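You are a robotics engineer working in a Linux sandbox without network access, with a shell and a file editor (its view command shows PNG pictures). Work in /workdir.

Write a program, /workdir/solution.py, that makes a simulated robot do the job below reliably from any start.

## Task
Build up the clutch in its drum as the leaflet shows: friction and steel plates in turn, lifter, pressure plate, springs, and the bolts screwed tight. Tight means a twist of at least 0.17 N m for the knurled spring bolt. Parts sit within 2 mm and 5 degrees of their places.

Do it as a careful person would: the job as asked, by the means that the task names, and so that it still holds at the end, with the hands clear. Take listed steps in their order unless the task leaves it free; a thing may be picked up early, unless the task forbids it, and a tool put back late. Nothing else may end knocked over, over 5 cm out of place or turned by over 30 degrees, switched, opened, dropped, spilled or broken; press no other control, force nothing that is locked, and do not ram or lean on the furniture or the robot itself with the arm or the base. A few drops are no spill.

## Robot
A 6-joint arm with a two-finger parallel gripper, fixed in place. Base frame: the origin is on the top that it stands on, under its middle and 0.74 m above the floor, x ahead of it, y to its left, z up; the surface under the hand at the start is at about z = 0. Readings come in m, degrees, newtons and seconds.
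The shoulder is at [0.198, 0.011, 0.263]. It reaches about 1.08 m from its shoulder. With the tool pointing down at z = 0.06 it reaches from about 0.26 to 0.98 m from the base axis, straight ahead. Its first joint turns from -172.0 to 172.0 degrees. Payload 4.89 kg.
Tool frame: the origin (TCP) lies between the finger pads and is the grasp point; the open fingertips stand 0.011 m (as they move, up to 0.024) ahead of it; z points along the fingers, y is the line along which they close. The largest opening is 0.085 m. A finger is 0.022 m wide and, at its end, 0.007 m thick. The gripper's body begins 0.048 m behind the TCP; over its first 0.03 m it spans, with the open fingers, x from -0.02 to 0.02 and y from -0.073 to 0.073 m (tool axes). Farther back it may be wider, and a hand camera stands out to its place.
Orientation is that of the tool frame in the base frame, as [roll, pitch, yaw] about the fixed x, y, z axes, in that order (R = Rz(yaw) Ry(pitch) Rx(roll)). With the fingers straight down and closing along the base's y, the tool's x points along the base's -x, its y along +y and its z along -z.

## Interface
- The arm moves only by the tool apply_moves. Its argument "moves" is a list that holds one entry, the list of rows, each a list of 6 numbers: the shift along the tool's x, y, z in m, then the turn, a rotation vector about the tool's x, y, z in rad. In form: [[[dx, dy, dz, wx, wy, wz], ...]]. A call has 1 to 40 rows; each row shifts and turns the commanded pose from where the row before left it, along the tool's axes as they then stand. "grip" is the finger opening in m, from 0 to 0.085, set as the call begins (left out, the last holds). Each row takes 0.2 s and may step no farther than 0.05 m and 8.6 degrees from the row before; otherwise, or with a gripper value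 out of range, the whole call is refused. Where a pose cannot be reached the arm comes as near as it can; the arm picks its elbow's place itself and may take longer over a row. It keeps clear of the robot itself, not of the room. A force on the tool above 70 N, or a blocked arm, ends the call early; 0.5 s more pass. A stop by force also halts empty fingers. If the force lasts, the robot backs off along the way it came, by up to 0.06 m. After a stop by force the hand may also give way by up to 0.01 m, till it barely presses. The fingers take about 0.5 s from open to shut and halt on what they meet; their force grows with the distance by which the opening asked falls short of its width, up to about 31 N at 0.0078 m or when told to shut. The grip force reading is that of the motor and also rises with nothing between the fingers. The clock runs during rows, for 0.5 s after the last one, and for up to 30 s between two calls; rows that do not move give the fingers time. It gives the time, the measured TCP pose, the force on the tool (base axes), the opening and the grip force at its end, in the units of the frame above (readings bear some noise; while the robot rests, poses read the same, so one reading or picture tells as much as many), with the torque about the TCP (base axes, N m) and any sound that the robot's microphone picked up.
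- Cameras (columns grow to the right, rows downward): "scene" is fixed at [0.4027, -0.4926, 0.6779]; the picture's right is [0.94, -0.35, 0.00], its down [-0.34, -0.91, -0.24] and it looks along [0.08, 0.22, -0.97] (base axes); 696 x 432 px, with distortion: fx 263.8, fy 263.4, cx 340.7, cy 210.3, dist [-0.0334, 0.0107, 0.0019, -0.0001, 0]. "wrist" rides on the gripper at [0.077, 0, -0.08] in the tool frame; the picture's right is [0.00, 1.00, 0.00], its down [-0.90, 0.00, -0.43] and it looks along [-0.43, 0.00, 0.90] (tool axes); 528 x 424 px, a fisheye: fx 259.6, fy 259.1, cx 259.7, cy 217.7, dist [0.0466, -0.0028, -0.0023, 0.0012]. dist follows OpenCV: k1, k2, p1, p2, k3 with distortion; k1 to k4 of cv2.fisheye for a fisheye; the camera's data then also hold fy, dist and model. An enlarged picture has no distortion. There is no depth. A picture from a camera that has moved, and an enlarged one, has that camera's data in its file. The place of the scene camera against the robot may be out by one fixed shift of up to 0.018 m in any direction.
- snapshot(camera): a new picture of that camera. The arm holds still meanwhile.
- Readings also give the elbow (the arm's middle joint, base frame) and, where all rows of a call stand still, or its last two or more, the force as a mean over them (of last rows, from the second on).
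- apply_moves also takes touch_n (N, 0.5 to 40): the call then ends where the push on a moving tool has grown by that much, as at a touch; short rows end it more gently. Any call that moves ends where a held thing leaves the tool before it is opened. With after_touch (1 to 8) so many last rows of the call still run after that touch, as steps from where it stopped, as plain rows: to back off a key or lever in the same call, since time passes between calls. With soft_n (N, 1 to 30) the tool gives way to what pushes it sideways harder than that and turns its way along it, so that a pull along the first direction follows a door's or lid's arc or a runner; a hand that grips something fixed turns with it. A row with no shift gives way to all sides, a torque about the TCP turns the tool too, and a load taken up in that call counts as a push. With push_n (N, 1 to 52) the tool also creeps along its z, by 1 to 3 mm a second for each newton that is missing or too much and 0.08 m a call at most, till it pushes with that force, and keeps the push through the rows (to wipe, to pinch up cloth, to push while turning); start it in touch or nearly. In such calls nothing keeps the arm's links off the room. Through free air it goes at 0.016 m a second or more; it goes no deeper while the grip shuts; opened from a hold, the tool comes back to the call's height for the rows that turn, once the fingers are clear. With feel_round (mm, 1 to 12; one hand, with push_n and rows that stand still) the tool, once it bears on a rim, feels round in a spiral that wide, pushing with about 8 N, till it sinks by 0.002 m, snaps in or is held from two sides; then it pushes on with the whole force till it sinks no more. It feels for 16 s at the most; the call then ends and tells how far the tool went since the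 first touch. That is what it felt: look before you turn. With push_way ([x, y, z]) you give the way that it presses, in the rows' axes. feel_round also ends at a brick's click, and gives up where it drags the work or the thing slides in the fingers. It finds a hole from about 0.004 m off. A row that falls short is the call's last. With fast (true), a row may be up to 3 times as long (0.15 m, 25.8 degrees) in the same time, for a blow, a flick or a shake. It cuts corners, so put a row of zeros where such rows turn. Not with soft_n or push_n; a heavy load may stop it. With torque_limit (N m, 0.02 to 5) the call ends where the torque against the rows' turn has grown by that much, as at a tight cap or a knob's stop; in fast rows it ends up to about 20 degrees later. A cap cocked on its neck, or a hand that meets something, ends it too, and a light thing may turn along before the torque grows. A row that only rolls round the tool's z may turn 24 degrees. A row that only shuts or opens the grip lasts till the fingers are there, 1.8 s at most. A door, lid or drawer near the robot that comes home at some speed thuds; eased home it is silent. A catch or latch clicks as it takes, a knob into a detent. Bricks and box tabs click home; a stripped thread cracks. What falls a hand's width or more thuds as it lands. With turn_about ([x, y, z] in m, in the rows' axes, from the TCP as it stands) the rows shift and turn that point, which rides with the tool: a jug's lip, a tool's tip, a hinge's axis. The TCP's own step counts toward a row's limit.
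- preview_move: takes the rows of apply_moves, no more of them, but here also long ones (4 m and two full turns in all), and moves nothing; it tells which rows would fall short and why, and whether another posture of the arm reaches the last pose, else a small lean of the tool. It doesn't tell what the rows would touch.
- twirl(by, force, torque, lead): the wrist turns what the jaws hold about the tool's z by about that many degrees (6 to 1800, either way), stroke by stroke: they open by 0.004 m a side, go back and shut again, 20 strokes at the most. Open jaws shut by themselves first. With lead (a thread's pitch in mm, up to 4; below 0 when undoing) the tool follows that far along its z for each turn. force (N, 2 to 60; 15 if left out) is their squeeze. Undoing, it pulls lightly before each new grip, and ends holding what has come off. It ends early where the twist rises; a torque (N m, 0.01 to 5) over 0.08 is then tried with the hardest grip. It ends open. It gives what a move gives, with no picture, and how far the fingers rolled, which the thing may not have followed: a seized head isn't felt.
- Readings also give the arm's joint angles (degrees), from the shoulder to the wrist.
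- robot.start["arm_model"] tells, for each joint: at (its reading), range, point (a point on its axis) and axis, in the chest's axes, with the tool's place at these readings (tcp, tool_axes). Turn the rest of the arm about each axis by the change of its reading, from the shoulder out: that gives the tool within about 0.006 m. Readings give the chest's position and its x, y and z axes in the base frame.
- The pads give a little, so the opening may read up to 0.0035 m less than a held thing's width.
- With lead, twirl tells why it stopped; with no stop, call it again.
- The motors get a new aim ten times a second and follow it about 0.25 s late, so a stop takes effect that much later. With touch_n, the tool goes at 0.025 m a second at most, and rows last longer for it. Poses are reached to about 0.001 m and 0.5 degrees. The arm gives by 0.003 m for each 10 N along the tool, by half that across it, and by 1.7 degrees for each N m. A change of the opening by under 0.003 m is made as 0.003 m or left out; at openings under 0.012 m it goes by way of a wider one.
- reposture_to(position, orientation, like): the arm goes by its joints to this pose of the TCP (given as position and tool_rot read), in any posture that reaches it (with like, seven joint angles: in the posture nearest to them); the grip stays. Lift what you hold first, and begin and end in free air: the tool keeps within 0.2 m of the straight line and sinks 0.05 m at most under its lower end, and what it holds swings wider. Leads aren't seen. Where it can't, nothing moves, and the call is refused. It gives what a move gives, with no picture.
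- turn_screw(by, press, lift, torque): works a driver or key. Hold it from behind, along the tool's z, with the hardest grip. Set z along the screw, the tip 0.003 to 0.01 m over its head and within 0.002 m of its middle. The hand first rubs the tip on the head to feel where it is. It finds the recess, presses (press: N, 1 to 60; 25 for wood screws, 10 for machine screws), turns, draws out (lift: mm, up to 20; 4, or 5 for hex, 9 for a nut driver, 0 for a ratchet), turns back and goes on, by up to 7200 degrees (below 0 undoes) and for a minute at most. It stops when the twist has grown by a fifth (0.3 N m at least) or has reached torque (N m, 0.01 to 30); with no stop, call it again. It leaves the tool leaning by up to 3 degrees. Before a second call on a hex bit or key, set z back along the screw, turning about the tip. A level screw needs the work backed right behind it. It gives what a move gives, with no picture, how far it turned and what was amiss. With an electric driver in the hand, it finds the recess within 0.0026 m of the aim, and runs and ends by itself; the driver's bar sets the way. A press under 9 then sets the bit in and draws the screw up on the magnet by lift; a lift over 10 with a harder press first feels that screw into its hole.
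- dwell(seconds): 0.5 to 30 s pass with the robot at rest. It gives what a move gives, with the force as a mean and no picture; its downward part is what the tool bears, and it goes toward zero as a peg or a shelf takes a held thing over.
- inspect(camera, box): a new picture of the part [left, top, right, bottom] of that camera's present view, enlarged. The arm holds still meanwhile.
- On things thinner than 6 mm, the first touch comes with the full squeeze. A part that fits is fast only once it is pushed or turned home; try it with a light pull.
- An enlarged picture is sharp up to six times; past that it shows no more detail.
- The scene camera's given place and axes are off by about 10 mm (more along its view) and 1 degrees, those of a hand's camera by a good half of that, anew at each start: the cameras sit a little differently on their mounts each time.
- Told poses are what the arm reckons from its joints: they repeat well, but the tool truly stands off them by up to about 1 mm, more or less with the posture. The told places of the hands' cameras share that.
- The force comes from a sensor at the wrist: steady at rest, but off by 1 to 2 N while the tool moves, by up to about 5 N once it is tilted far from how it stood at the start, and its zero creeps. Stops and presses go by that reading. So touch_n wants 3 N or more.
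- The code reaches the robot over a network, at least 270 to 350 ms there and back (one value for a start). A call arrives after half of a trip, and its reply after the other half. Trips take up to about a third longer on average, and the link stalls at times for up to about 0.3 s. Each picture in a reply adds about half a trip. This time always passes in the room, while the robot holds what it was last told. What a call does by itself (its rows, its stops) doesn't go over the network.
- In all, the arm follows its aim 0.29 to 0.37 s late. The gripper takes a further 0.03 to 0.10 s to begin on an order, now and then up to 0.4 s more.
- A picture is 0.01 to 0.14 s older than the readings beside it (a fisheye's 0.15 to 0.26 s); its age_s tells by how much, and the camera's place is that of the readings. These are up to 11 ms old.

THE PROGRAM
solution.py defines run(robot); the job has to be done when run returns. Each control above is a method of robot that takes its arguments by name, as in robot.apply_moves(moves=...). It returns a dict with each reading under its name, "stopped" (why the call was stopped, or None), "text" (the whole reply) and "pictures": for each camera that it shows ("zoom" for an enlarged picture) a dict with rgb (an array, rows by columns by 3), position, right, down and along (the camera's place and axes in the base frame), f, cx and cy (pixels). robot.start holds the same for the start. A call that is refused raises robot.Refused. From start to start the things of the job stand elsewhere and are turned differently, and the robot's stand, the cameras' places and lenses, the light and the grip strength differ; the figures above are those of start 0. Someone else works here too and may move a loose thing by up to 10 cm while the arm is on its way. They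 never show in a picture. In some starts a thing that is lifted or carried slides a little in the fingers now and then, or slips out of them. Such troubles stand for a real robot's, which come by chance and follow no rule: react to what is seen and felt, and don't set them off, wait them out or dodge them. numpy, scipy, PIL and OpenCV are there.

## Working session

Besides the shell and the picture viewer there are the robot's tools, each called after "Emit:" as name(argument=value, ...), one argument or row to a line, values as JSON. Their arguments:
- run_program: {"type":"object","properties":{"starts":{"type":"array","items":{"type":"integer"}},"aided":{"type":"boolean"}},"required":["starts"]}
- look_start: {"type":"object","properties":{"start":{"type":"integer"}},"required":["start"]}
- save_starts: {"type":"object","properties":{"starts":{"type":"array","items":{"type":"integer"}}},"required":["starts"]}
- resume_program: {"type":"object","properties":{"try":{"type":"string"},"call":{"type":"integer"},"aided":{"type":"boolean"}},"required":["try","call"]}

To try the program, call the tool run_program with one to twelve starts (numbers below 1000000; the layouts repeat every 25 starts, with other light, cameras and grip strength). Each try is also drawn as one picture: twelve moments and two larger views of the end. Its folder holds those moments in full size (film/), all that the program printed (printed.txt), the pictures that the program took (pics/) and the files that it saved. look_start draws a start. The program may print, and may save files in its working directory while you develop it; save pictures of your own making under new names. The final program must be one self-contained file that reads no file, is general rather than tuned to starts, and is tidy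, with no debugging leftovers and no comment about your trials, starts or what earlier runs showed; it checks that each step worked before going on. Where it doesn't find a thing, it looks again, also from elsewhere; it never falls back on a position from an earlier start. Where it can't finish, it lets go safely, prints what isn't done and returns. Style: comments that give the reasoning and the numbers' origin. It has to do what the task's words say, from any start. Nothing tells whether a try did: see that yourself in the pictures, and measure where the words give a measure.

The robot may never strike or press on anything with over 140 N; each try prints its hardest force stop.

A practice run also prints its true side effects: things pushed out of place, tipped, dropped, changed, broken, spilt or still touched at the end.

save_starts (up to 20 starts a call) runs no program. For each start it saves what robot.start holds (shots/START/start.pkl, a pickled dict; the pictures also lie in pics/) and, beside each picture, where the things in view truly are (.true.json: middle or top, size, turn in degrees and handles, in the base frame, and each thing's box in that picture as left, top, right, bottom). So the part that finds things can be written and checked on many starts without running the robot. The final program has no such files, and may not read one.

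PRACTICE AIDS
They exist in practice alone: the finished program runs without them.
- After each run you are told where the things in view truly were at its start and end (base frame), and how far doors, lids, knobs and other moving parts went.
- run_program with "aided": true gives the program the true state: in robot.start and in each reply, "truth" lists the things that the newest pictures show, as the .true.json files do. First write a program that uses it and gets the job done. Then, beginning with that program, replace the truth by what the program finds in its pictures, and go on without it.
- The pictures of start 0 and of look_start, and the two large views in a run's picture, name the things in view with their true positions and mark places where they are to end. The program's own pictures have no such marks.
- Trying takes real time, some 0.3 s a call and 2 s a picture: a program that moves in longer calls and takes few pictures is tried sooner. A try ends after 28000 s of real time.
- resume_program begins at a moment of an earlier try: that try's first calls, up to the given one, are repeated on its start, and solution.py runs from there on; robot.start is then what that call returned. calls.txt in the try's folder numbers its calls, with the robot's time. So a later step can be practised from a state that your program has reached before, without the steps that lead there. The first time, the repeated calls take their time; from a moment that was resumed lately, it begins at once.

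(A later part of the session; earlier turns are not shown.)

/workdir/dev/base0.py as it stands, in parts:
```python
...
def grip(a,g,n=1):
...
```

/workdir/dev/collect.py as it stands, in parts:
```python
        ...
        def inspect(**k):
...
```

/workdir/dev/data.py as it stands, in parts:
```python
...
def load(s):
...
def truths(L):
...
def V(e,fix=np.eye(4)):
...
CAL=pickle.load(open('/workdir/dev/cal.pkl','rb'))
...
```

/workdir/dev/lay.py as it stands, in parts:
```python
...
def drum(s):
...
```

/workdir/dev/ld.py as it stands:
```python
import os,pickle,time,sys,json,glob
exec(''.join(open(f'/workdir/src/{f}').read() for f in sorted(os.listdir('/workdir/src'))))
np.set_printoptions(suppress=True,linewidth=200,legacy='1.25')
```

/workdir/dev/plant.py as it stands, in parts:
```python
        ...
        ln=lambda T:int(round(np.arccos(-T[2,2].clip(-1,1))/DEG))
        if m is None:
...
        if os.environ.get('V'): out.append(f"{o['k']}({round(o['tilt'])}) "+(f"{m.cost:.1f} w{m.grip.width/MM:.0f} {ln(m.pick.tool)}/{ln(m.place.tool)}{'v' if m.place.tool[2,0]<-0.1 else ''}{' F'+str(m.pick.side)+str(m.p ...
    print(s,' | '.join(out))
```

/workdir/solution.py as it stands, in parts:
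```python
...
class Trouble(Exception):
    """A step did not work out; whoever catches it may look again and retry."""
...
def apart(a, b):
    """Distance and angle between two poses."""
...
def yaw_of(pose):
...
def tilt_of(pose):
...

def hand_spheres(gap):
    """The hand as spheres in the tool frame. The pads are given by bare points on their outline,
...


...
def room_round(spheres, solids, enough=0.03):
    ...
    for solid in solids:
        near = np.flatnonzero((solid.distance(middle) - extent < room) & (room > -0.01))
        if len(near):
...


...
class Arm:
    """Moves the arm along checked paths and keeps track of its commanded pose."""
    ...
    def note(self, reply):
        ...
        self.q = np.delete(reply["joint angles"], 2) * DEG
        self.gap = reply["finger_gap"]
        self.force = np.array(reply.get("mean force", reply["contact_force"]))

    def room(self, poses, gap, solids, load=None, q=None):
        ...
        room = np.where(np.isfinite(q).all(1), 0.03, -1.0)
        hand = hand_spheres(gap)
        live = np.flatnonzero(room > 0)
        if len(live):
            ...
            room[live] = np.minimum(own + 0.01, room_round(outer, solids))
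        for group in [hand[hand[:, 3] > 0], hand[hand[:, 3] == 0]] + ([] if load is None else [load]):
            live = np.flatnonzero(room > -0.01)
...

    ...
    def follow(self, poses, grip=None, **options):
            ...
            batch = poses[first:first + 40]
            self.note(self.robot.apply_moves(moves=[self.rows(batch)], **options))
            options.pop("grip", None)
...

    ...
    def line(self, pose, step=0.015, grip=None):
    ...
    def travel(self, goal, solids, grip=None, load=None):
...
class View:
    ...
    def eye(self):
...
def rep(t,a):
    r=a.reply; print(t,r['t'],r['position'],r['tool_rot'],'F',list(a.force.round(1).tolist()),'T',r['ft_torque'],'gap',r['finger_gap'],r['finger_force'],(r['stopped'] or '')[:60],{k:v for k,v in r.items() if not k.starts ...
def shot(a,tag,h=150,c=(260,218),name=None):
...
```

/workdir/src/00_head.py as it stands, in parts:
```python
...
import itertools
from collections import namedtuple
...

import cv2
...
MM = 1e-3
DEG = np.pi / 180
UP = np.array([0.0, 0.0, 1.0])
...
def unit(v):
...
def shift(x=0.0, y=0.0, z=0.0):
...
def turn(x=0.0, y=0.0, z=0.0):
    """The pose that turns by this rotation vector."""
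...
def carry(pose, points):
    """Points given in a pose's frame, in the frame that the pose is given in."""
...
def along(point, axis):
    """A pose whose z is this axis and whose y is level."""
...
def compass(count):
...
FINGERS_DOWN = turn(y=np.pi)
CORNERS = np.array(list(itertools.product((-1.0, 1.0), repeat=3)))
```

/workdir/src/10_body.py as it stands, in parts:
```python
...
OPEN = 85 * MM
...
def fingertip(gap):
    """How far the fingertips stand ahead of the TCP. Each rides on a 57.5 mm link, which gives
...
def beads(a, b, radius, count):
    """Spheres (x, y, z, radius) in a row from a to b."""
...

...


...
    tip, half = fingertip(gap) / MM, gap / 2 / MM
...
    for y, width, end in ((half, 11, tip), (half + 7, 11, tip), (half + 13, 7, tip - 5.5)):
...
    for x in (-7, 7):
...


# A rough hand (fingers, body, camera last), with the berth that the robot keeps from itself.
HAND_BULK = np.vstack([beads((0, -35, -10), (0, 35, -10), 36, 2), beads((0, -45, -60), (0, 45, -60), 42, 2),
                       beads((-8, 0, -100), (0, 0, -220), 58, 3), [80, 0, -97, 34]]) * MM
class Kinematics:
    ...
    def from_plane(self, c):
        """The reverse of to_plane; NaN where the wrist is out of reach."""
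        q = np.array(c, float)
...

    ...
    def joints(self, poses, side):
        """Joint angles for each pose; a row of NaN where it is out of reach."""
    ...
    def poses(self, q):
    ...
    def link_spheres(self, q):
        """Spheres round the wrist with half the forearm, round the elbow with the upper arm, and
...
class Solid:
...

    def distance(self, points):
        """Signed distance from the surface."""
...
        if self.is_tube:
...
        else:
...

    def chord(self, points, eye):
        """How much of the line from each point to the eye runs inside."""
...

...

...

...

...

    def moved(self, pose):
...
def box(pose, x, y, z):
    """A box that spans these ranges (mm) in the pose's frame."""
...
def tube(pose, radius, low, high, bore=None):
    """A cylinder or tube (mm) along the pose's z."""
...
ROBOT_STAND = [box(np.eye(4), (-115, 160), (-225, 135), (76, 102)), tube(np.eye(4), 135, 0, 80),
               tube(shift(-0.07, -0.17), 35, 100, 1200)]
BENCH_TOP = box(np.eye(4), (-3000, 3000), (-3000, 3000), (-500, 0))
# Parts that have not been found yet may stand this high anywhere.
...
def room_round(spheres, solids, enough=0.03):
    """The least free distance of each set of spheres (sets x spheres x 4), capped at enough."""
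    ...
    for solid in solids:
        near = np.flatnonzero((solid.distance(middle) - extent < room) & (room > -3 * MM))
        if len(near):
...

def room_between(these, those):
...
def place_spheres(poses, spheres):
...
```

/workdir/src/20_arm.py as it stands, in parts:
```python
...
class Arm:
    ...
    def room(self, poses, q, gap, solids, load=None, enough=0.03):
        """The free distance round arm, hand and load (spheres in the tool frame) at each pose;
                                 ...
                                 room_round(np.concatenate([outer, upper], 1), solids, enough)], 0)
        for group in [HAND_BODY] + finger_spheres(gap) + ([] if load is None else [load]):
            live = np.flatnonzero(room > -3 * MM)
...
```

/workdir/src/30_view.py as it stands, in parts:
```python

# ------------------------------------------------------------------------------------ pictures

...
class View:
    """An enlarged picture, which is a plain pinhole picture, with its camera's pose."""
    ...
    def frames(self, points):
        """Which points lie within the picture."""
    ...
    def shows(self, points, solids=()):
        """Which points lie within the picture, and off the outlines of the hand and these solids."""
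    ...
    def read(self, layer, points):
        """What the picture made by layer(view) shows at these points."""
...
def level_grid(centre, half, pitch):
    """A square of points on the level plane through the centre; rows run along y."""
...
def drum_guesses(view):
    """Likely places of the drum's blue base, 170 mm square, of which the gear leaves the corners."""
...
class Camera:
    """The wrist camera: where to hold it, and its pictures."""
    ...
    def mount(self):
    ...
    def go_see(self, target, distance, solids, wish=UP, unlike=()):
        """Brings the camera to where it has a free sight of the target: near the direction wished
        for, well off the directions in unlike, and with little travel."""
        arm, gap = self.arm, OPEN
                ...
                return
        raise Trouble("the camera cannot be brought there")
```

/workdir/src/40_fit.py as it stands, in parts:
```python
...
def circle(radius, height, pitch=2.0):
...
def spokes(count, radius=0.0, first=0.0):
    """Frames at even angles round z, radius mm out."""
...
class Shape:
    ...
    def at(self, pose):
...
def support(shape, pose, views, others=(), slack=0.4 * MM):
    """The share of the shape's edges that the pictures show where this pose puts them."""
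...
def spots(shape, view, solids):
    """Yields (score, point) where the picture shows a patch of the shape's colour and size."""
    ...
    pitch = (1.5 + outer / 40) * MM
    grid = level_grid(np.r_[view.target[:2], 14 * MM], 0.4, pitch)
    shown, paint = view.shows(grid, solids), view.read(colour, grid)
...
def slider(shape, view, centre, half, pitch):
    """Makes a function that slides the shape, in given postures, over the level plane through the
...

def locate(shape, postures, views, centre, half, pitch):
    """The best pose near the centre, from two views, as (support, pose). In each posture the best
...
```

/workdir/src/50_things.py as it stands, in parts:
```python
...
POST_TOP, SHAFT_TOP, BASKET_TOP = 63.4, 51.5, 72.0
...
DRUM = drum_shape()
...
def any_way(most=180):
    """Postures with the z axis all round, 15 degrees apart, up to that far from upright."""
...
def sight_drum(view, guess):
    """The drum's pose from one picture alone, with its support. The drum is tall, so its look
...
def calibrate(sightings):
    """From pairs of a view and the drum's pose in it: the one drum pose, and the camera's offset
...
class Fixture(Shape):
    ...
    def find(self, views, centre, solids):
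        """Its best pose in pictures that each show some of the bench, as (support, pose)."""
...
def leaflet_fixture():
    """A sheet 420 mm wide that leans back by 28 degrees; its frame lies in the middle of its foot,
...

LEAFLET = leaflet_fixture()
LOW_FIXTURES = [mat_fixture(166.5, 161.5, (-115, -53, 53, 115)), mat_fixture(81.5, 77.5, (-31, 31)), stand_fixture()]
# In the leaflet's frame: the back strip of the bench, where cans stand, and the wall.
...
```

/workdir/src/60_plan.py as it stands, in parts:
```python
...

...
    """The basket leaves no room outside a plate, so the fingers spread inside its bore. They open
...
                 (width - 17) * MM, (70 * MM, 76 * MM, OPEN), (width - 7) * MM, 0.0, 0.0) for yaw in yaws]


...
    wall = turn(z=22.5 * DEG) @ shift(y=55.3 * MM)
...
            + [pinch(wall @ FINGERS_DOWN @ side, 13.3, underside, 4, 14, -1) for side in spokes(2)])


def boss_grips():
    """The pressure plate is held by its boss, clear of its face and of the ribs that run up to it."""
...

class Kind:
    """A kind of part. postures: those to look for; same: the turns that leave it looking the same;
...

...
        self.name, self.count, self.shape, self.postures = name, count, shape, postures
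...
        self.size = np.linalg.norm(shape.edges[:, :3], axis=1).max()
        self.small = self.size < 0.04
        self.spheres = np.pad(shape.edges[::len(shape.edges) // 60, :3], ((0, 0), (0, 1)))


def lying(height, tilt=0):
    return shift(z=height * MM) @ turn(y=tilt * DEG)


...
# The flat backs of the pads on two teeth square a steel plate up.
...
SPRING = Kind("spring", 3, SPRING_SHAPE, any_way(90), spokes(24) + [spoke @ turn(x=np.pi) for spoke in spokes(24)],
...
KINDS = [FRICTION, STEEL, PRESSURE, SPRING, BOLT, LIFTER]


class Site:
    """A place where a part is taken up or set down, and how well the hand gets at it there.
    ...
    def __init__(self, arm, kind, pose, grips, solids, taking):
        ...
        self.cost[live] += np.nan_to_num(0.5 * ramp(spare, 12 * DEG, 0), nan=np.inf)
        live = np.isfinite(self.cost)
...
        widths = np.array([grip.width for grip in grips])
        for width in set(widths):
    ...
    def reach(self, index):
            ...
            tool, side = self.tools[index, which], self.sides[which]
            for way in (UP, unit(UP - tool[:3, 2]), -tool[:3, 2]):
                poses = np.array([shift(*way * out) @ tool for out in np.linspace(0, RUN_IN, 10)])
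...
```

```bash
cd /workdir && python - <<'E'
p='/workdir/src/10_body.py'; s=open(p).read()
a=s.index("def hand_spheres(gap):"); b=s.index("# A rough hand")
s=s[:a]+'''# The hand's body and camera as spheres in the tool frame. The radii hold 3 mm to spare, the camera's
# 8 mm, as its place on the mount varies.
HAND_BODY = np.vstack([beads((0, -22, -70), (0, 22, -70), 24, 3), beads((0, -18, -90), (0, 18, -90), 24, 2),
                       beads((0, 0, -120), (0, 0, -270), 46, 7), beads((-41, -6, -94), (-41, 6, -94), 22, 2),
                       beads((-41, -6, -112), (-41, 6, -112), 22, 2), [55, 0, -113, 16], [80, 0, -97, 28]]) * MM


@lru_cache(64)
def finger_spheres(gap):
    """The fingers' linkages, and their pads. These have to work close to things, so they are given
    by bare points on their outline."""
    tip, half = fingertip(gap) / MM, gap / 2 / MM
    links, pad = [], [beads((-11, half + 3.5, tip), (11, half + 3.5, tip), 0, 5)]
    for y, width, end in ((half, 11, tip), (half + 7, 11, tip), (half + 13, 7, tip - 5.5)):
        pad += [beads((x, y, end), (x, y, tip - 38), 0, 9) for x in (-width, width)]
        pad.append(beads((-width / 2, y, end), (width / 2, y, end), 0, 3))
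    for x in (-7, 7):
        links += [beads((x, half + 7.5, tip - 45), (1.7 * x, 13, -78), 11, 6),
                  beads((x, half + 26, tip - 51), (1.7 * x, 47 + 0.4 * half, -80), 11, 5)]
    return [np.vstack(group) * [MM, side * MM, MM, MM] for group in (links, pad) for side in (-1, 1)]


'''+s[b:]
a=s.index("    def distance(self, points):"); b=s.index("    def chord(")
s=s[:a]+'''    def distance(self, points):
        """Signed distance from the surface."""
        x, y, z = abs(self.pose[:3, :3].T @ (points.reshape(-1, 3) - self.pose[:3, 3]).T)
        if self.is_tube:
            radius = np.sqrt(x * x + y * y)
            over = np.array([np.maximum(self.size[0] - radius, radius - self.size[1]), z - self.size[2]])
        else:
            over = np.array([x, y, z]) - self.size[:, None]
        return (np.sqrt((np.maximum(over, 0) ** 2).sum(0)) + np.minimum(over.max(0), 0)).reshape(points.shape[:-1])

'''+s[b:]
s=s.replace("(room > -0.01))","(room > -3 * MM))")
open(p,'w').write(s)
p='/workdir/src/00_head.py'; s=open(p).read()
s=s.replace("from collections import namedtuple\n","from collections import namedtuple\nfrom functools import lru_cache\n"); open(p,'w').write(s)
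p='/workdir/src/20_arm.py'; s=open(p).read()
s=s.replace("        hand = hand_spheres(gap)\n","")
s=s.replace("[hand[hand[:, 3] > 0], hand[hand[:, 3] == 0]] + ([]","[HAND_BODY] + finger_spheres(gap) + ([]").replace("room > -0.01)","room > -3 * MM)")
open(p,'w').write(s)
p='/workdir/src/60_plan.py'; s=open(p).read()
a=s.index("def ring_grips("); b=s.index("def boss_grips")
s=s[:a]+'''def spread_grips(width, yaws):
    """The basket leaves no room outside a plate, so the fingers spread inside its bore. They open
    in steps, so as not to flick it."""
    return [Grip(turn(z=yaw) @ FINGERS_DOWN @ shift(z=2.6 * MM - fingertip(width * MM)), width * MM,
                 (width - 17) * MM, (70 * MM, 76 * MM, OPEN), (width - 7) * MM, 0.0, 0.0) for yaw in yaws]


def wall_grips(underside):
    """A plate pinched by its 13 mm wall, between two tabs or teeth. On a bare top, the fingertips
    have to go right down to its underside."""
    wall = turn(z=22.5 * DEG) @ shift(y=55.3 * MM)
    return (pinches(wall @ turn(y=90 * DEG), 13.3, 16, 1, play=14)
            + [pinch(wall @ FINGERS_DOWN @ side, 13.3, underside, 4, 14, -1) for side in spokes(2)])


'''+s[b:]
a=s.index("class Kind:"); b=s.index("class Site:")
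s=s[:a]+'''class Kind:
    """A kind of part. postures: those to look for; same: the turns that leave it looking the same;
    rests: how it lies on a flat top; grips: those to fit it with; fetch: more grips, with which a
    part that lies awkwardly is first laid somewhere better."""

    def __init__(self, name, count, shape, postures, same, rests, grips, fetch=()):
        self.name, self.count, self.shape, self.postures = name, count, shape, postures
        self.same, self.rests, self.grips, self.all_grips = np.array(same), rests, grips, grips + list(fetch)
        self.size = np.linalg.norm(shape.edges[:, :3], axis=1).max()
        self.small = self.size < 0.04
        self.spheres = np.pad(shape.edges[::len(shape.edges) // 60, :3], ((0, 0), (0, 1)))


def lying(height, tilt=0):
    return shift(z=height * MM) @ turn(y=tilt * DEG)


FRICTION = Kind("friction plate", 3, FRICTION_SHAPE, spokes(120)[:15], spokes(8), [lying(1.75)],
                spread_grips(81.5, compass(48)[:6]), wall_grips(1.75))
# The flat backs of the pads on two teeth square a steel plate up.
STEEL = Kind("steel plate", 2, STEEL_SHAPE, spokes(120)[:15], spokes(8), [lying(1)], spread_grips(77, [0]), wall_grips(1))
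PRESSURE = Kind("pressure plate", 1, PRESSURE_SHAPE, spokes(72)[:24], spokes(3), [lying(17)], boss_grips())
LIFTER = Kind("lifter", 1, LIFTER_SHAPE, any_way(), spokes(24), [lying(12.7), lying(10.4, 110)],
              barrel_grips(LIFTER_SHAPE, 5.9, 3, 13.3) + barrel_grips(LIFTER_SHAPE, 10.4, -1.8, 1.8, 1),
              barrel_grips(LIFTER_SHAPE, 4, -11.5, -3.5, 1) + end_grips(-12.7, 14.4))
SPRING = Kind("spring", 3, SPRING_SHAPE, any_way(90), spokes(24) + [spoke @ turn(x=np.pi) for spoke in spokes(24)],
              [lying(8.25, 90)], barrel_grips(SPRING_SHAPE, 8.25, -1, 15, 0.1) + barrel_grips(SPRING_SHAPE, 8.25, -8, 8),
              end_grips(-15, 15))
BOLT = Kind("bolt", 3, BOLT_SHAPE, any_way(), spokes(24), [lying(12, 90)], barrel_grips(BOLT_SHAPE, 12, -5.4, 4.8),
            barrel_grips(BOLT_SHAPE, 2.85, -25, -9, 1.5) + end_grips(-27, 6))
KINDS = [FRICTION, STEEL, PRESSURE, SPRING, BOLT, LIFTER]


'''+s[b:]
s=s.replace("""        widths = np.array([grip.width""","""        live = np.isfinite(self.cost)
        self.cost[live] += np.where(room_round(place_spheres(self.tools[live], HAND_BODY[1::4]), solids, MM) < 0, np.inf, 0)
        widths = np.array([grip.width""")
open(p,'w').write(s)
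p='/workdir/dev/plant.py'; s=open(p).read()
a=s.index("        if m is None:"); b=s.index("        if os.environ.get('V')")
s=s[:a]+'''        if m is None:
            t1=time.time()-t; spot=shift(*carry(F[0],[0,-0.42,0])) if s!=13 else shift(.3,-.5); spot=shift(*unit(np.r_[D[:2,3],0])*0.56); txt=[]
            for rest in k.rests:
                g=shift(z=0.014*(o['k'] in 'fri ste'))@spot@turn(z=1.0)@rest; W2=[BENCH_TOP]
                a=plan_move(Site(arm,k,pose,k.all_grips,W,True),Site(arm,k,g,k.all_grips,W2,False)); b=plan_move(Site(arm,k,g,k.grips,W2,True),Site(arm,k,goal,k.grips,W,False))
                txt.append([f"{x.cost:.1f} w{x.grip.width/MM:.0f} {ln(x.pick.tool)}/{ln(x.place.tool)} s{x.pick.side}" if x else None for x in (a,b)])
            print('   ',s,o['k'],round(o['tilt']),(pose[:3,3]/MM).round(),round(t1),round(time.time()-t),txt)
'''+s[b:]
open(p,'w').write(s)
E
export OMP_NUM_THREADS=1; (python dev/plant.py 0 5 23 3 8 10 > /tmp/a.txt &  python dev/plant.py 13 15 16 18 22 > /tmp/b.txt; wait); cat /tmp/a.txt /tmp/b.txt | grep '\['
```

```text
    0 ste 0 [ 935. -319.   15.] 0 0 [['1.6 w13 0/0 s1', '0.0 w77 0/0 s1']]
    0 lif 110 [ 544. -401.   10.] 0 1 [[None, '0.8 w12 10/10 s1'], ['1.2 w12 0/0 s1', None]]
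    0 spr 88 [  55. -248.    8.] 1 2 [[None, '1.7 w16 50/40 s1']]
    5 ste 0 [338. 875.  15.] 0 1 [['1.6 w13 10/10 s1', '0.0 w77 0/0 s1']]
    5 ste 0 [174. 911.  15.] 0 1 [['1.7 w13 10/10 s1', '0.0 w77 0/0 s1']]
    5 lif 109 [417. 396.  10.] 0 1 [[None, '0.8 w12 10/10 s1'], ['2.1 w8 11/10 s1', '2.6 w21 60/50 s1']]
    5 bol 93 [105. 136.  11.] 0 1 [['3.8 w6 37/40 s-1', '1.0 w24 40/50 s1']]
    23 ste 0 [ 921. -408.   15.] 0 0 [['1.7 w13 10/10 s1', '0.0 w77 0/0 s1']]
    23 ste 0 [ 955. -243.   15.] 0 0 [['1.7 w13 10/10 s1', '0.0 w77 0/0 s1']]
    23 lif 109 [ 351. -514.   10.] 0 1 [[None, '0.8 w12 10/10 s1'], ['1.7 w21 1/0 s1', None]]
    23 bol 90 [ 499. -242.   22.] 0 1 [['1.4 w24 0/0 s1', '1.1 w24 40/50 s1']]
    3 bol 90 [107. 183.  11.] 0 1 [['1.4 w24 20/20 s-1', '1.0 w24 40/50 s1']]
    8 lif 110 [326. 174.  10.] 0 1 [[None, '0.8 w12 10/10 s1'], ['1.6 w21 20/20 s1', '2.9 w21 60/50 s1']]
    8 spr 90 [376. 292.  18.] 1 3 [['3.2 w30 0/0 s1', '1.8 w16 40/50 s1']]
    8 bol 91 [199. 378.  11.] 0 1 [['0.6 w24 1/0 s1', '1.0 w24 40/50 s1']]
    10 fri 0 [ 430. -650.   16.] 1 5 [[None, '0.0 w82 0/0 s1']]
    13 spr 90 [170.  45.   8.] 1 1 [[None, '1.7 w16 40/50 s1']]
    13 bol 90 [233. -18.  22.] 0 1 [['1.5 w24 10/10 s-1', '1.0 w24 40/50 s1']]
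    15 bol 179 [ 707. -251.    6.] 0 1 [['2.4 w24 61/30 s1', '1.0 w24 40/50 s1']]
    15 bol 89 [ 655. -107.   22.] 0 1 [['1.0 w24 1/0 s1', '1.0 w24 40/50 s1']]
    16 ste 0 [ 994. -331.   15.] 0 0 [['1.8 w13 20/20 s1', '0.0 w77 0/0 s1']]
    16 ste 0 [ 997. -163.   15.] 0 0 [['1.7 w13 10/10 s1', '0.0 w77 0/0 s1']]
    16 bol 90 [ 194. -180.   12.] 0 1 [['1.4 w24 20/20 s-1', '1.1 w24 40/50 s1']]
    18 lif 110 [279. 334.   9.] 0 2 [[None, '0.8 w12 10/10 s1'], ['1.3 w12 0/0 s1', '2.7 w21 60/50 s1']]
    18 bol 90 [473. 104.  11.] 0 1 [['0.6 w24 0/0 s1', '1.0 w24 40/50 s1']]
    22 ste 0 [217. -62.  15.] 0 0 [['2.5 w13 20/20 s-1', '0.0 w77 0/0 s1']]
    22 bol 90 [ 422. -465.   11.] 0 1 [['0.6 w24 10/10 s1', '1.0 w24 40/50 s1']]
```

```bash
cd /workdir && export OMP_NUM_THREADS=1 && cat > dev/why.py <<'E'
exec(open('/workdir/dev/data.py').read())
FX={**pickle.load(open('dev/fx0.pkl','rb')),**pickle.load(open('dev/fx1.pkl','rb'))}
class R: pass
for s,xy in ((13,(.17,.045)),(0,(.055,-.248))):
    R.start=pickle.load(open(f'shots/{s}/start.pkl','rb')); arm=Arm(R); kin=arm.kin; D=CAL[s][0]; F=FX[s]
    o=min([o for o in pickle.load(open('dev/loc_spr.pkl','rb')) if o['s']==s],key=lambda o:np.linalg.norm(o['P'][:2,3]-xy)); pose=along(o['P'][:3,3],o['P'][:3,2]); print(pose[:3,2:].T.round(4))
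    W=ROBOT_STAND+[BENCH_TOP]+DRUM.at(D); X=LEAFLET.at(F[0])+[b.moved(F[0]) for b in BACKGROUND]+[x for f,p in zip(LOW_FIXTURES,F[1:]) for x in f.at(p)]
    S=Site(arm,SPRING,pose,SPRING.all_grips,[BENCH_TOP],True)
    for gap in set(S.gaps):
        live=np.nonzero(np.isfinite(S.cost)&(S.gaps==gap)[:,None]); T=S.tools[live]; sd=S.sides[live[1]]; q=kin.joints(T,sd)
        outer,upper,base=kin.link_spheres(q); inner=np.concatenate([upper,base],1); bulk=place_spheres(T,HAND_BULK); f=finger_spheres(gap)
        r=np.array([room_between(bulk,inner),room_between(outer[:,4::2],inner)-.015,room_round(np.concatenate([outer,upper],1),W+X)]+[room_round(place_spheres(T,h),W+X) for h in (HAND_BODY,np.vstack(f[:2]))]+[0.004+room_round(place_spheres(T,np.vstack(f[2:])),W+X)]).T
        for i in np.argsort(-r.min(1))[:24:6]: print(round(gap/MM),(r[i]/MM).round(),sd[i],(q[i]/DEG).round(),T[i,:3,2].round(2),T[i,:3,0].round(2))
E
python dev/why.py
```

```text
[[-0.9561 -0.293  -0.0062]
 [ 0.1699  0.0446  0.0084]]
26 [24. 52. 30.  5.  4.  9.] -1 [ -19.   32.  143.  -21. -102.  -35.] [-0.32 -0.1  -0.94] [ 0.9   0.28 -0.34]
26 [22. 52. 30.  2.  4.  6.] -1 [ -20.   33.  143.  -20. -102.  -35.] [-0.32 -0.1  -0.94] [ 0.9   0.28 -0.34]
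26 [32. 61. 30.  1.  9.  6.] -1 [ -18.   33.  141.  -22. -101.  -33.] [-0.32 -0.1  -0.94] [ 0.9   0.28 -0.34]
26 [19. 48. 30.  5.  1.  8.] -1 [ -20.   32.  144.  -20. -102.  -36.] [-0.32 -0.1  -0.94] [ 0.9   0.28 -0.34]
40 [ 10. 121.  -4. -22.  -9.   7.] -1 [  50.   62.  129.  -32. -137.  143.] [ 0.26 -0.83 -0.5 ] [ 0.14 -0.48  0.87]
40 [  7. 119.  -9. -25. -11.   9.] -1 [  49.   62.  130.  -31. -137.  142.] [ 0.26 -0.83 -0.5 ] [ 0.14 -0.48  0.87]
40 [  7. 118.  -9. -27. -10.   8.] -1 [  49.   62.  130.  -31. -137.  141.] [ 0.26 -0.83 -0.5 ] [ 0.14 -0.48  0.87]
40 [-17.  54. -28. -18. -20.   8.] -1 [-79.  56. 142. -27. -94.  -4.] [-0.2   0.68 -0.71] [ 0.21 -0.67 -0.71]
[[-0.9788  0.2004  0.0417]
 [ 0.0555 -0.2479  0.0077]]
26 [116. 172.  30.  -7. -18.   5.] -1 [ -79.   54.  116.  -37. -137.  125.] [-0.78  0.16 -0.61] [-0.6   0.12  0.79]
26 [117.  59.  30.  -6. -18.   6.] 1 [-78.  35. 146. 154. 137. -54.] [-0.78  0.16 -0.61] [-0.6   0.12  0.79]
26 [114. 170.  30.  -8. -19.   6.] -1 [ -79.   54.  117.  -36. -137.  124.] [-0.78  0.16 -0.61] [-0.6   0.12  0.79]
26 [113. 160.  30. -10. -19.   6.] -1 [ -83.   46.  120.  -30. -130.  115.] [-0.66  0.14 -0.74] [-0.72  0.15  0.67]
40 [151. 174.   5.  29.  24.   6.] -1 [-114.   46.  114.  -49.  -98.  -10.] [ 0.06  0.5  -0.87] [-0.19 -0.84 -0.5 ]
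40 [148. 172.   2.  24.  18.   7.] -1 [-114.   46.  115.  -48.  -98.  -10.] [ 0.06  0.5  -0.87] [-0.19 -0.84 -0.5 ]
40 [168. 175. -27.  14.  17.   6.] 1 [-112.   38.  122.  100.  100.   -3.] [ 0.15  0.85 -0.5 ] [0.14 0.48 0.87]
40 [129.  81. -35.  23.  24.   6.] 1 [-114.   21.  142.  134.   98.  -10.] [ 0.06  0.5  -0.87] [0.19 0.84 0.5 ]
```

```bash
cd /workdir && export OMP_NUM_THREADS=1 && sed -i '/^    S=Site/,$d' dev/why.py && cat >> dev/why.py <<'E'
    S=Site(arm,SPRING,pose,SPRING.all_grips,W+X,True); print(np.isfinite(S.cost).sum()); S.refine(np.arange(len(S.grips))); c=S.cost.min(1); print(np.isfinite(S.cost).sum())
    for i in np.argsort(c)[:3]:
        w=S.cost[i].argmin(); tool=S.tools[i,w]; print(i,c[i],S.reach(i) is not None)
        for way in (UP,unit(UP-tool[:3,2]),-tool[:3,2]): print('  ',(S.room(np.array([shift(*way*o)@tool for o in np.linspace(0,RUN_IN,10)]),S.sides[w],S.gaps[i])/MM).round(1))
E
python dev/why.py
```

```text
[[-0.9561 -0.293  -0.0062]
 [ 0.1699  0.0446  0.0084]]
181
14
823 0.8407731341255693 True
   [2.4 5.  5.  5.  5.  5.  5.  5.  5.  5. ]
   [2.4 5.  5.  5.  5.  5.  5.  5.  5.  5. ]
   [2.4 5.  5.  5.  5.  5.  5.  5.  5.  5. ]
818 0.8636339033080129 True
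   [3.5 5.  5.  4.2 3.8 3.8 3.8 3.8 3.8 3.9]
   [3.5 5.  5.  5.  5.  5.  5.  5.  5.  5. ]
   [3.5 5.  5.  5.  5.  5.  5.  5.  5.  5. ]
819 0.8664790714217214 True
   [2.1 5.  5.  4.1 3.4 3.4 3.4 3.4 3.4 3.4]
   [2.1 5.  5.  5.  5.  5.  5.  5.  5.  5. ]
   [2.1 5.  5.  5.  5.  5.  5.  5.  5.  5. ]
[[-0.9788  0.2004  0.0417]
 [ 0.0555 -0.2479  0.0077]]
410
4
2347 1.4626704548096128 False
   [  1.8   1.7  -1.5  -4.7  -7.8 -11.  -14.2 -17.3 -20.4 -23.5]
   [  1.8   2.3  -0.3  -2.8  -5.3  -7.8 -10.3 -12.7 -15.1 -17.4]
   [  1.8   3.1   1.3  -0.4  -2.1  -3.8  -5.4  -7.   -8.5 -10. ]
2326 1.4626704548096128 False
   [  1.8   1.7  -1.5  -4.7  -7.8 -11.  -14.2 -17.3 -20.4 -23.5]
   [  1.8   2.3  -0.3  -2.8  -5.3  -7.8 -10.3 -12.7 -15.1 -17.4]
   [  1.8   3.1   1.3  -0.4  -2.1  -3.8  -5.4  -7.   -8.5 -10. ]
2345 1.8520755339955755 False
   [  1.6   0.6  -2.6  -5.8  -9.  -12.2 -15.4 -18.6 -21.7 -24.8]
   [  1.6   1.2  -1.4  -4.   -6.5  -9.  -11.5 -14.  -16.4 -18.7]
   [  1.6   2.    0.2  -1.6  -3.3  -5.   -6.6  -8.2  -9.8 -11.3]
```

```bash
cd /workdir && python - <<'E'
p='/workdir/src/60_plan.py'; s=open(p).read()
s=s.replace("for way in (UP, unit(UP - tool[:3, 2]), -tool[:3, 2]):","for way in unit([UP, UP - tool[:3, 2], -tool[:3, 2]] + [spoke[:3, 0] / 2 - tool[:3, 2] for spoke in spokes(6)]):")
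open(p,'w').write(s)
p='/workdir/src/40_fit.py'; s=open(p).read()
s=s.replace("""    grid = level_grid(np.r_[view.target[:2], 14 * MM], 0.4, pitch)""","""    grid = level_grid(view.target, 0.4, pitch)""")
s=s.replace('''def locate(shape''','''def outlines(shape, postures, view, solids):
    """Yields (score, point) where the picture shows the shape's outline: for a dark part on a dark mat."""
    for tile in level_grid(view.target, 0.24, 0.12).reshape(-1, 3):
        if view.frames(tile + 0.04 * CORNERS * [1, 1, 0]).any():
            for value, pose in itertools.islice(slider(shape, view, tile, 0.06, MM)(postures), 3):
                if view.shows(pose[None, :3, 3], solids)[0]:
                    yield value, pose[:3, 3]


def locate(shape''')
open(p,'w').write(s)
E
cat > dev/lift.py <<'E'
exec(open('/workdir/dev/data.py').read())
FX={**pickle.load(open('dev/fx0.pkl','rb')),**pickle.load(open('dev/fx1.pkl','rb'))}
for s in map(int,sys.argv[1:]):
    L=load(s); D,fix=CAL[s]; F=FX[s]; T=truths(L); c=np.array([t['centre'] for t in T if 'lifter' in t['name']][0])
    pre=[o['P'] for o in pickle.load(open('dev/loc_pre.pkl','rb')) if o['s']==s]
    W=ROBOT_STAND+[tube(shift(0.06),80,0,350)]+DRUM.at(D)+LEAFLET.at(F[0])+[b.moved(F[0]) for b in BACKGROUND]+LOW_FIXTURES[2].at(F[3])[1:5]+[x for p in pre for x in PRESSURE_SHAPE.at(p)]
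    vs=[V(e,fix) for e in L if e['tag']=='survey']
    for v in vs: v.target[2]=0.0145
    t=time.time(); H=[h for v in vs for h in outlines(LIFTER_SHAPE,[np.eye(4)]+[a@turn(y=110*DEG) for a in spokes(16)],v,W)]
    H=[h for h in H if min(x.distance(h[1]) for x in LOW_FIXTURES[2].at(F[3])[1:5])>0.005]
    H.sort(key=lambda h:-h[0]); S=sorted([h for v in vs for h in spots(LIFTER_SHAPE,v,W)],key=lambda h:-h[0])
    f=lambda H:' '.join(f"{a:.2f}{'*' if np.linalg.norm((p-c)[:2])<0.02 else ''}" for a,p in H[:6])
    print(s,any(v.shows(c[None])[0] for v in vs),round(time.time()-t),f(H),'|',f(S))
E
export OMP_NUM_THREADS=1; (python dev/lift.py 0 5 23 3 4 8 10 > /tmp/a.txt &  python dev/lift.py 12 13 15 16 18 22 > /tmp/b.txt; wait); cat /tmp/a.txt /tmp/b.txt; python - <<'E'
import pickle
print([pickle.load(open(f'/workdir/shots/{s}/start.pkl','rb'))['position'][2] for s in range(25)])
E
```

```text
0 True 9 0.29 0.27 0.26 0.26 0.26 0.25 | 1.00* 0.78* 0.60 0.59 0.59 0.58
5 True 7 0.31 0.25 0.24 0.24 0.23 0.23 | 0.89 0.75 0.60 0.60 0.59 0.59
23 True 9 0.29 0.28 0.27 0.27 0.26 0.25 | 0.76 0.73 0.61 0.61 0.60 0.60
3 True 5 0.31 0.29* 0.27 0.24 0.24 0.22 | 0.90* 0.61 0.60 0.60 0.60 0.59
4 True 10 0.28* 0.25* 0.24 0.24 0.23 0.23 | 0.58 0.54 0.54 0.53 0.53 0.52
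8 False 2 0.29 0.26 0.25 0.22 0.22 0.21 | 0.61 0.61 0.60 0.60 0.59 0.59
10 True 10 0.28* 0.28 0.27 0.26 0.26 0.25 | 0.60 0.59 0.59 0.57 0.57 0.57
12 True 10 0.30* 0.29* 0.29 0.28 0.28 0.28 | 1.00* 0.99* 0.70 0.69 0.67 0.60
13 True 10 0.32* 0.27* 0.26 0.26 0.26 0.25 | 0.81 0.75 0.72 0.72 0.68 0.67
15 True 10 0.35* 0.33* 0.29 0.26 0.25 0.25 | 0.98* 0.91* 0.58 0.58 0.57 0.55
16 True 10 0.31* 0.27 0.27 0.26 0.25 0.25 | 0.92* 0.79* 0.62 0.61 0.59 0.59
18 True 5 0.29 0.26 0.26 0.26 0.25 0.25 | 0.92* 0.59 0.58 0.58 0.57 0.57
22 True 10 0.35* 0.28 0.27 0.27 0.26 0.26 | 1.00* 0.96* 0.86 0.64 0.58 0.57
[0.286, 0.3186, 0.3673, 0.374, 0.3417, 0.2874, 0.3149, 0.346, 0.2697, 0.3089, 0.3622, 0.2863, 0.3502, 0.2878, 0.3596, 0.2678, 0.3417, 0.3489, 0.2688, 0.3398, 0.3217, 0.3493, 0.3455, 0.3439, 0.348]
```

```bash
cd /workdir && cat > src/70_bench.py <<'E'


# ----------------------------------------------------------------------------------- the bench

class Part:
    def __init__(self, kind, pose):
        self.kind, self.pose = kind, pose

    @property
    def centre(self):
        return self.pose[:3, 3]

    @property
    def solids(self):
        return self.kind.shape.at(self.pose)


def clearance(points, solids, enough=0.03):
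    """How far each point is from the nearest solid, capped at enough."""
    return room_round(np.pad(np.reshape(points, (-1, 1, 3)), ((0, 0), (0, 0), (0, 1))), solids, enough)


def slanted(heading, slope):
    return (turn(z=heading) @ turn(y=slope))[:3, 2]


class Bench:
    """What is known of the bench: the drum, the fixtures and the parts, loose or fitted."""

    # A thing counts as found when the pictures show this share of its edges; other things that
    # happen to look like it reach about 0.4.
    FOUND = 0.55

    def __init__(self, arm, camera):
        self.arm, self.camera = arm, camera
        self.drum = self.leaflet = None
        self.fixtures = {}
        self.loose, self.fitted = [], []

    def fixed(self):
        solids = ROBOT_STAND + [BENCH_TOP]
        if self.leaflet is None:
            # Till the leaflet is found, anything may be as high as it is.
            return solids + [BENCH_TOP.moved(shift(z=0.27))]
        solids += DRUM.at(self.drum) + [solid.moved(self.leaflet) for solid in LEAFLET.solids + BACKGROUND]
        return solids + [solid for fixture, pose in self.fixtures.items() for solid in fixture.at(pose)]

    def solids(self, but=None):
        return self.fixed() + [solid for part in self.loose + self.fitted if part is not but for solid in part.solids]

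    def missing(self, kind):
        return kind.count - sum(part.kind is kind for part in self.loose + self.fitted)

    def survey(self):
        self.find_drum()
        views = list(self.sweep(self.cells()))
        for fixture in LOW_FIXTURES:
            share, pose = fixture.find(views, self.drum[:3, 3], self.fixed())
            if share > 0.35:
                self.fixtures[fixture] = pose
        self.gather(views)

    def hover(self, point, roll):
        """Holds the hand upright over the point, above everything, with its last joint at this angle."""
        arm, pose = self.arm, shift(*point[:2], 0.34) @ FINGERS_DOWN
        for q in arm.kin.joints([pose @ side for side in spokes(2)], 1):
            if arm.travel(arm.kin.poses(np.r_[q[:5], roll])[0], 1, self.fixed(), OPEN):
                return True
        return False

    def drum_leads(self):
        """Places to look for the drum: from the scene camera, then from the hand's, held all round."""
        robot = self.arm.robot
        rows, columns = np.shape(robot.start["pictures"]["scene"]["rgb"])[:2]
        view = View(robot.inspect(camera="scene", box=[0, 0, columns - 1, rows - 1])["pictures"]["zoom"])
        yield from itertools.islice(drum_guesses(view), 1)
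        for heading in (0, 45, 90, -45, -90):
            point = slanted(heading * DEG, 90 * DEG) * 0.55
            if self.hover(point, 0):
                guesses = drum_guesses(self.camera.shoot(point, 0.5))
                yield from (guess for guess in itertools.islice(guesses, 1) if guess[0] > 0.1)

    def find_drum(self):
        """Finds the drum and the leaflet. Seeing the drum with the hand turned four ways, and then
        from close by, also tells where the camera truly sits on its mount."""
        arm, camera = self.arm, self.camera
        arm.line(shift(z=max(0.34 - arm.pose[2, 3], 0)) @ arm.pose, 0.02)
        for _, guess in self.drum_leads():
            wide, sightings = [], []
            for roll in np.sign(arm.q[5] or 1) * np.array([135, 45, -45, -135]) * DEG:
                if self.hover(guess[:3, 3], roll):
                    wide.append(camera.shoot(guess[:3, 3], 0.5))
                    view = camera.shoot(guess[:3, 3] + 0.03 * UP, 0.14)
                    share, pose = sight_drum(view, guess)
                    sightings += [(view, pose)] * int(share > self.FOUND)
            if len(sightings) > 1:
                break
        else:
            raise Trouble("the drum was not found")
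        self.drum, camera.fix = calibrate(sightings)
        for view in wide:
            view.pose = view.told @ camera.fix
        share, pose = LEAFLET.find(wide, self.drum[:3, 3], ROBOT_STAND + DRUM.at(self.drum))
        if share < self.FOUND:
            raise Trouble("the leaflet was not found, so the arm cannot keep clear of it")
        self.leaflet = pose
        for heading, slope in zip(compass(4), (0, 24, 24, 24)):
            camera.go_see(self.drum[:3, 3] + 0.075 * UP, 0.2, self.fixed(), slanted(heading, slope * DEG))
            view = camera.shoot(self.drum[:3, 3] + 0.03 * UP, 0.12)
            pose = fit(DRUM, self.drum, [view], 4 * MM, (5, 5, 5, 1, 1, 1))
            sightings += [(view, pose)] * int(support(DRUM, pose, [view]) > self.FOUND)
        self.drum, camera.fix = calibrate(sightings)

    def cells(self):
        """Points 20 mm apart over the work area: the 0.6 m before the leaflet, as far as the arm reaches."""
        local = level_grid(15 * MM * UP, 0.68, 0.02).reshape(-1, 3)
        cells = carry(self.leaflet, local[(local[:, 1] > -0.59) & (local[:, 1] < 0.07)])
        return cells[(np.linalg.norm((cells - self.arm.kin.foot)[:, :2], axis=1) < 1.1) & (clearance(cells, self.fixed()) > 0)]

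    def sweep(self, cells, wish=UP, distance=0.34):
        """Yields pictures that between them show these points, each aimed where most is unseen."""
        unseen, targets = cells, cells[::7]
        while len(targets):
            gain = (np.linalg.norm(targets[:, None] - unseen, axis=-1) < distance / 2).sum(1)
            if gain.max() < 8:
                return
            target = targets[gain.argmax()]
            targets = targets[np.linalg.norm(targets - target, axis=1) > distance / 3]
            if self.camera.go_see(target, distance, self.solids(), wish):
                view = self.camera.shoot(target, 0.55 * distance)
                unseen = unseen[~view.shows(unseen, self.fixed()) | (np.linalg.norm(unseen - target, axis=1) > distance)]
                yield view

    def hints(self, kind, views):
        """Points where a part of this kind may lie, likeliest first."""
        sockets = STAND.at(self.fixtures[STAND])[1:5] if STAND in self.fixtures else []
        known = self.loose + self.fitted
        screens = self.fixed() + [ROBOT_COLUMN] + [solid for part in known if part.kind is PRESSURE for solid in part.solids]
        found = [hint for view in views for hint in spots(kind.shape, view, screens)]
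        if kind is LIFTER:
            postures = [np.eye(4)] + [spoke @ turn(y=tilt_of(kind.rests[1])) for spoke in spokes(16)]
            found += [(2.4 * score, point) for view in views for score, point in outlines(kind.shape, postures, view, screens)]
            found = [hint for hint in found if clearance(hint[1], sockets) > 5 * MM]
        cells = self.cells()
        return [point for _, point in sorted(found, key=lambda hint: -hint[0])
                if np.linalg.norm((cells - point)[:, :2], axis=1).min() < 0.08]

    def gather(self, views):
        """Looks closely at the likely places in these pictures till no part is missing."""
        for kinds in ([FRICTION], [STEEL], [PRESSURE], [SPRING, BOLT], [LIFTER]):
            tried, misses = [], 0
            for point in self.hints(kinds[0], views) if sum(map(self.missing, kinds)) else ():
                if not sum(map(self.missing, kinds)) or misses > 5:
                    break
                known = [part.centre for part in self.loose if part.kind.small == kinds[0].small]
                if all(np.linalg.norm((point - other)[:2]) > kinds[0].size for other in tried + known):
                    tried.append(point)
                    misses += self.examine([kind for kind in kinds if self.missing(kind)], point) is None

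    def examine(self, kinds, point):
        """Looks at a point from two sides. A new part of one of these kinds there is noted and returned."""
        small = kinds[0].small
        for _ in range(2):
            views = []
            for _ in range(2):
                if not self.camera.go_see(point, 0.18 if small else 0.22, self.solids(), UP, [view.eye - point for view in views]):
                    return None
                views.append(self.camera.shoot(point, 0.045 if small else 0.095))
            places = []
            for kind in kinds:
                pitch = (0.8 if small else 1.1) * MM
                _, pose = first = locate(kind.shape, kind.postures, views, point, 0.02, pitch)
                places += [(*first, kind), (*locate(kind.shape, kind.postures, views, pose[:3, 3], 0.012, pitch), kind)]
            share, pose, kind = max(places, key=lambda place: place[0])
            off = np.linalg.norm(pose[:3, 3] - point)
            if not (0.015 < off < 0.06 and share > 0.3):
                break
            point = pose[:3, 3]
        taken = [part for part in self.loose + self.fitted if part.kind.small == small and apart(part.pose, pose)[0] < 9 * MM]
        if share < self.FOUND or taken or (small and clearance(pose[:3, 3], self.fixed()) < MM):
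            return None
        self.loose.append(Part(kind, self.at_rest(kind, pose)))
        return self.loose[-1]

    def at_rest(self, kind, pose):
        """A fitted pose is up to 4 degrees off; it is made exact where the part plainly lies on a
        flat top: a mat's ribs, the stand or the drum's base, a mat, or the bench."""
        pose = along(pose[:3, 3], pose[:3, 2]) if kind.small else pose
        feet = pose[None, :3, 3] if kind.small or kind is PRESSURE else carry(pose, circle(55, 0)[:, :3])
        for top, rest in itertools.product(np.array([14, 8, 6, 0]) * MM, kind.rests):
            flat = shift(*pose[:2, 3], top) @ turn(z=yaw_of(pose)) @ rest
            far, turned = apart(flat, pose)
            if far < 2 * MM and turned < (5 if kind.small else 3.5) * DEG:
                if clearance(feet * [1, 1, 0] + (top - MM) * UP, self.fixed()).min() < 0:
                    return shift(z=(pose[2, 3] - flat[2, 3]) / 3) @ flat
        return pose

    def find_again(self, kind, point):
        """Looks for a part that is no longer where it was: there first, then round about."""
        if self.examine([kind], point) is None:
            cells = self.cells()
            self.gather(list(self.sweep(cells[np.linalg.norm(cells - point, axis=1) < 0.17])))

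    def search(self, kind):
        """Looks for a missing part everywhere: from above, in the drum, and from three sides."""
        for wish in [UP] + [slanted(heading, 30 * DEG) for heading in compass(3)]:
            views = list(self.sweep(self.cells(), wish, 0.3))
            mouth = self.drum[:3, 3] + (BASKET_TOP + 6) * MM * UP
            if self.camera.go_see(mouth, 0.22, self.solids(), wish):
                views.append(self.camera.shoot(mouth, 0.09))
            self.gather(views)
            if not self.missing(kind):
                return
E
python - <<'E'
p='/workdir/src/50_things.py'; s=open(p).read()
s=s.replace("LEAFLET = leaflet_fixture()\n","LEAFLET, STAND = leaflet_fixture(), stand_fixture()\n").replace("(-31, 31)), stand_fixture()]","(-31, 31)), STAND]")
open(p,'w').write(s)
p='/workdir/src/10_body.py'; s=open(p).read()
s=s.replace("BENCH_TOP = box(","ROBOT_COLUMN = tube(shift(0.06), 80, 0, 350)\nBENCH_TOP = box(")
open(p,'w').write(s)
p='/workdir/src/30_view.py'; s=open(p).read()
s=s.replace("""                return
        raise Trouble("the camera cannot be brought there")""","""                return True
        return False""").replace("and with little travel.","and with little travel. Tells whether it could.")
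open(p,'w').write(s)
E
cat > dev/log.py <<'E'


# ---- practice-only logging
import pickle, time, traceback
np.set_printoptions(suppress=True, linewidth=200, legacy='1.25')
LOG, TR, LAST = [], [], {}
LF = open('log.txt', 'w')
def say(*a):
    print(round(LAST.get('t', 0)), f"c{LAST.get('n', 0)} p{len(LOG) - 1}", *a, file=LF, flush=True)
def P(T):
    return None if T is None else f"({T[0,3]/MM:.1f} {T[1,3]/MM:.1f} {T[2,3]/MM:.1f} y{yaw_of(T)/DEG:.0f} t{tilt_of(T)/DEG:.0f})"
def show(v):
    if isinstance(v, np.ndarray): return P(v) if v.shape == (4, 4) else str((v / MM).round(1)) if v.shape == (3,) else f'arr{v.shape}'
    if isinstance(v, Part): return v.kind.name + P(v.pose) + truth_err(v.kind, v.pose)
    if isinstance(v, Kind): return v.name
    if isinstance(v, Move): return f"Move({v.cost:.1f} w{v.grip.width/MM:.0f} g{v.grip.cost:.1f} {show(v.pick)} {show(v.place)})"
    if isinstance(v, Reach): return f"<{v.cost:.1f} lean{180-tilt_of(v.tool)/DEG:.0f} cam{v.tool[2,0]:+.1f} s{v.side} way{v.way[2]:.1f}>"
    if isinstance(v, (list, tuple)): return '[' + ','.join(map(show, v[:4])) + ']' if len(v) < 6 else f'[{len(v)}]'
    if isinstance(v, (float, np.floating)): return f'{v:.4g}'
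    if isinstance(v, (bool, np.bool_, int, str, type(None))): return str(v)
    return type(v).__name__
def truth_err(kind, pose):
    key = {'spring': 'clutch spring'}.get(kind.name, kind.name)
    c = carry(pose, [0, 0, {'bolt': -0.0105, 'lifter': 0.001}.get(kind.name, 0)])
    T = [t for t in TR if key in t['name']]
    if not T: return ''
    t = min(T, key=lambda t: np.linalg.norm(t['centre'] - c))
    return f"{{err {((c - t['centre']) / MM).round(1)} y{t['yaw']:.0f} t{t['tilt']}}}"
def trace(cls, *names, before=False):
    for name in names:
        if not hasattr(cls, name): continue
        def make(f, name):
            def g(self, *a, **k):
                if before: say('>', name, *map(show, a))
                try: r = f(self, *a, **k)
                except Exception as e:
                    say('!', name, type(e).__name__, str(e)[:150]); raise
                if not before or r is not None: say(' ', name, *([] if before else map(show, a)), '->', show(r))
                return r
            return g
        setattr(cls, name, make(getattr(cls, name), name))
class Spy:
    def __init__(self, robot): self.r = robot; self.start = robot.start; self.Refused = robot.Refused
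    def __getattr__(self, name):
        def call(**k):
            r = getattr(self.r, name)(**k); LAST['n'] = LAST.get('n', 0) + 1
            if 't' in r: LAST['t'] = r['t']
            if name == 'inspect':
                TR[:] = r.get('truth') or []
                p = dict(r['pictures']['zoom']); p['rgb'] = cv2.imencode('.png', np.asarray(p['rgb'], np.uint8))[1]
                a = LAST['arm']; LOG.append(dict(pic=p, tool=a.pose.copy(), gap=a.gap, truth=list(TR), q=a.q, n=LAST['n']))
            elif name != 'apply_moves' or r['stopped'] or 'touch_n' in k or len(k['moves'][0]) < 6 and 'grip' in k or 'out of reach' in r['text']:
                say('   .', name, {a: b for a, b in k.items() if a in ('grip', 'by')} or '', (np.array(r['position']) / MM).round(1), 'F', r['contact_force'], 'Tz', r['ft_torque'][2], 'gap', round(r['finger_gap'] / MM, 1), (r['stopped'] or '')[:50], [x for x in r if 'out of reach' in x] or '')
            return r
        return call
_shoot, _arm_init, _bench_init = Camera.shoot, Arm.__init__, Bench.__init__
def shoot(self, target, radius):
    v = _shoot(self, target, radius); b = LAST['bench']
    LOG[-1].update(target=np.array(target), radius=radius, fix=self.fix, by=[f.name for f in traceback.extract_stack() if f.name not in ('g',)][-4:-1], parts=[(p.kind.name, p.pose, p in b.fitted) for p in b.loose + b.fitted])
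    return v
def arm_init(self, robot): _arm_init(self, robot); LAST['arm'] = self
def bench_init(self, *a): _bench_init(self, *a); LAST['bench'] = self
Camera.shoot, Arm.__init__, Bench.__init__ = shoot, arm_init, bench_init
trace(Bench, 'examine', 'confirm', 'sits', 'parking')
trace(Bench, 'find_drum', 'gather', 'find_again', 'search', before=True)
if 'Job' in globals():
    trace(Job, 'fit_part', 'lay_aside', 'take', 'put', 'tighten', 'recover', 'stand_clear', 'coax', before=True)
    trace(Job, 'check_hold', 'plan', 'twist')
    _run = run
else:
    def _run(robot):
        arm = Arm(robot); Bench(arm, Camera(arm)).survey()
def run(robot):
    t0 = time.process_time()
    try: _run(Spy(robot))
    except BaseException: traceback.print_exc(); traceback.print_exc(file=LF)
    b = LAST['bench']
    print('calls', LAST['n'], 'pics', len(LOG), 't', LAST['t'], 'cpu', round(time.process_time() - t0), 'missing', [k.name for k in KINDS if b.missing(k)], 'fixtures', len(b.fixtures))
    pickle.dump(dict(L=LOG, drum=b.drum, leaflet=b.leaflet, fixtures={LOW_FIXTURES.index(f): p for f, p in b.fixtures.items()}, fix=b.camera.fix, parts=[(p.kind.name, p.pose, p in b.fitted) for p in b.loose + b.fitted]), open('L.pkl', 'wb'))
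E
cat > build.sh <<'E'
#!/bin/sh
cd /workdir; cat src/*.py $1 > solution.py && python -m pyflakes solution.py 2>/dev/null; python -c "import runpy; runpy.run_path('/workdir/solution.py')"; rm -f log.txt
E
chmod +x build.sh; ./build.sh dev/log.py; df -h /workdir | tail -1; du -sh runs
```

```text
/dev/vda        252G  2.3G   79G   3% /
793M	runs
```

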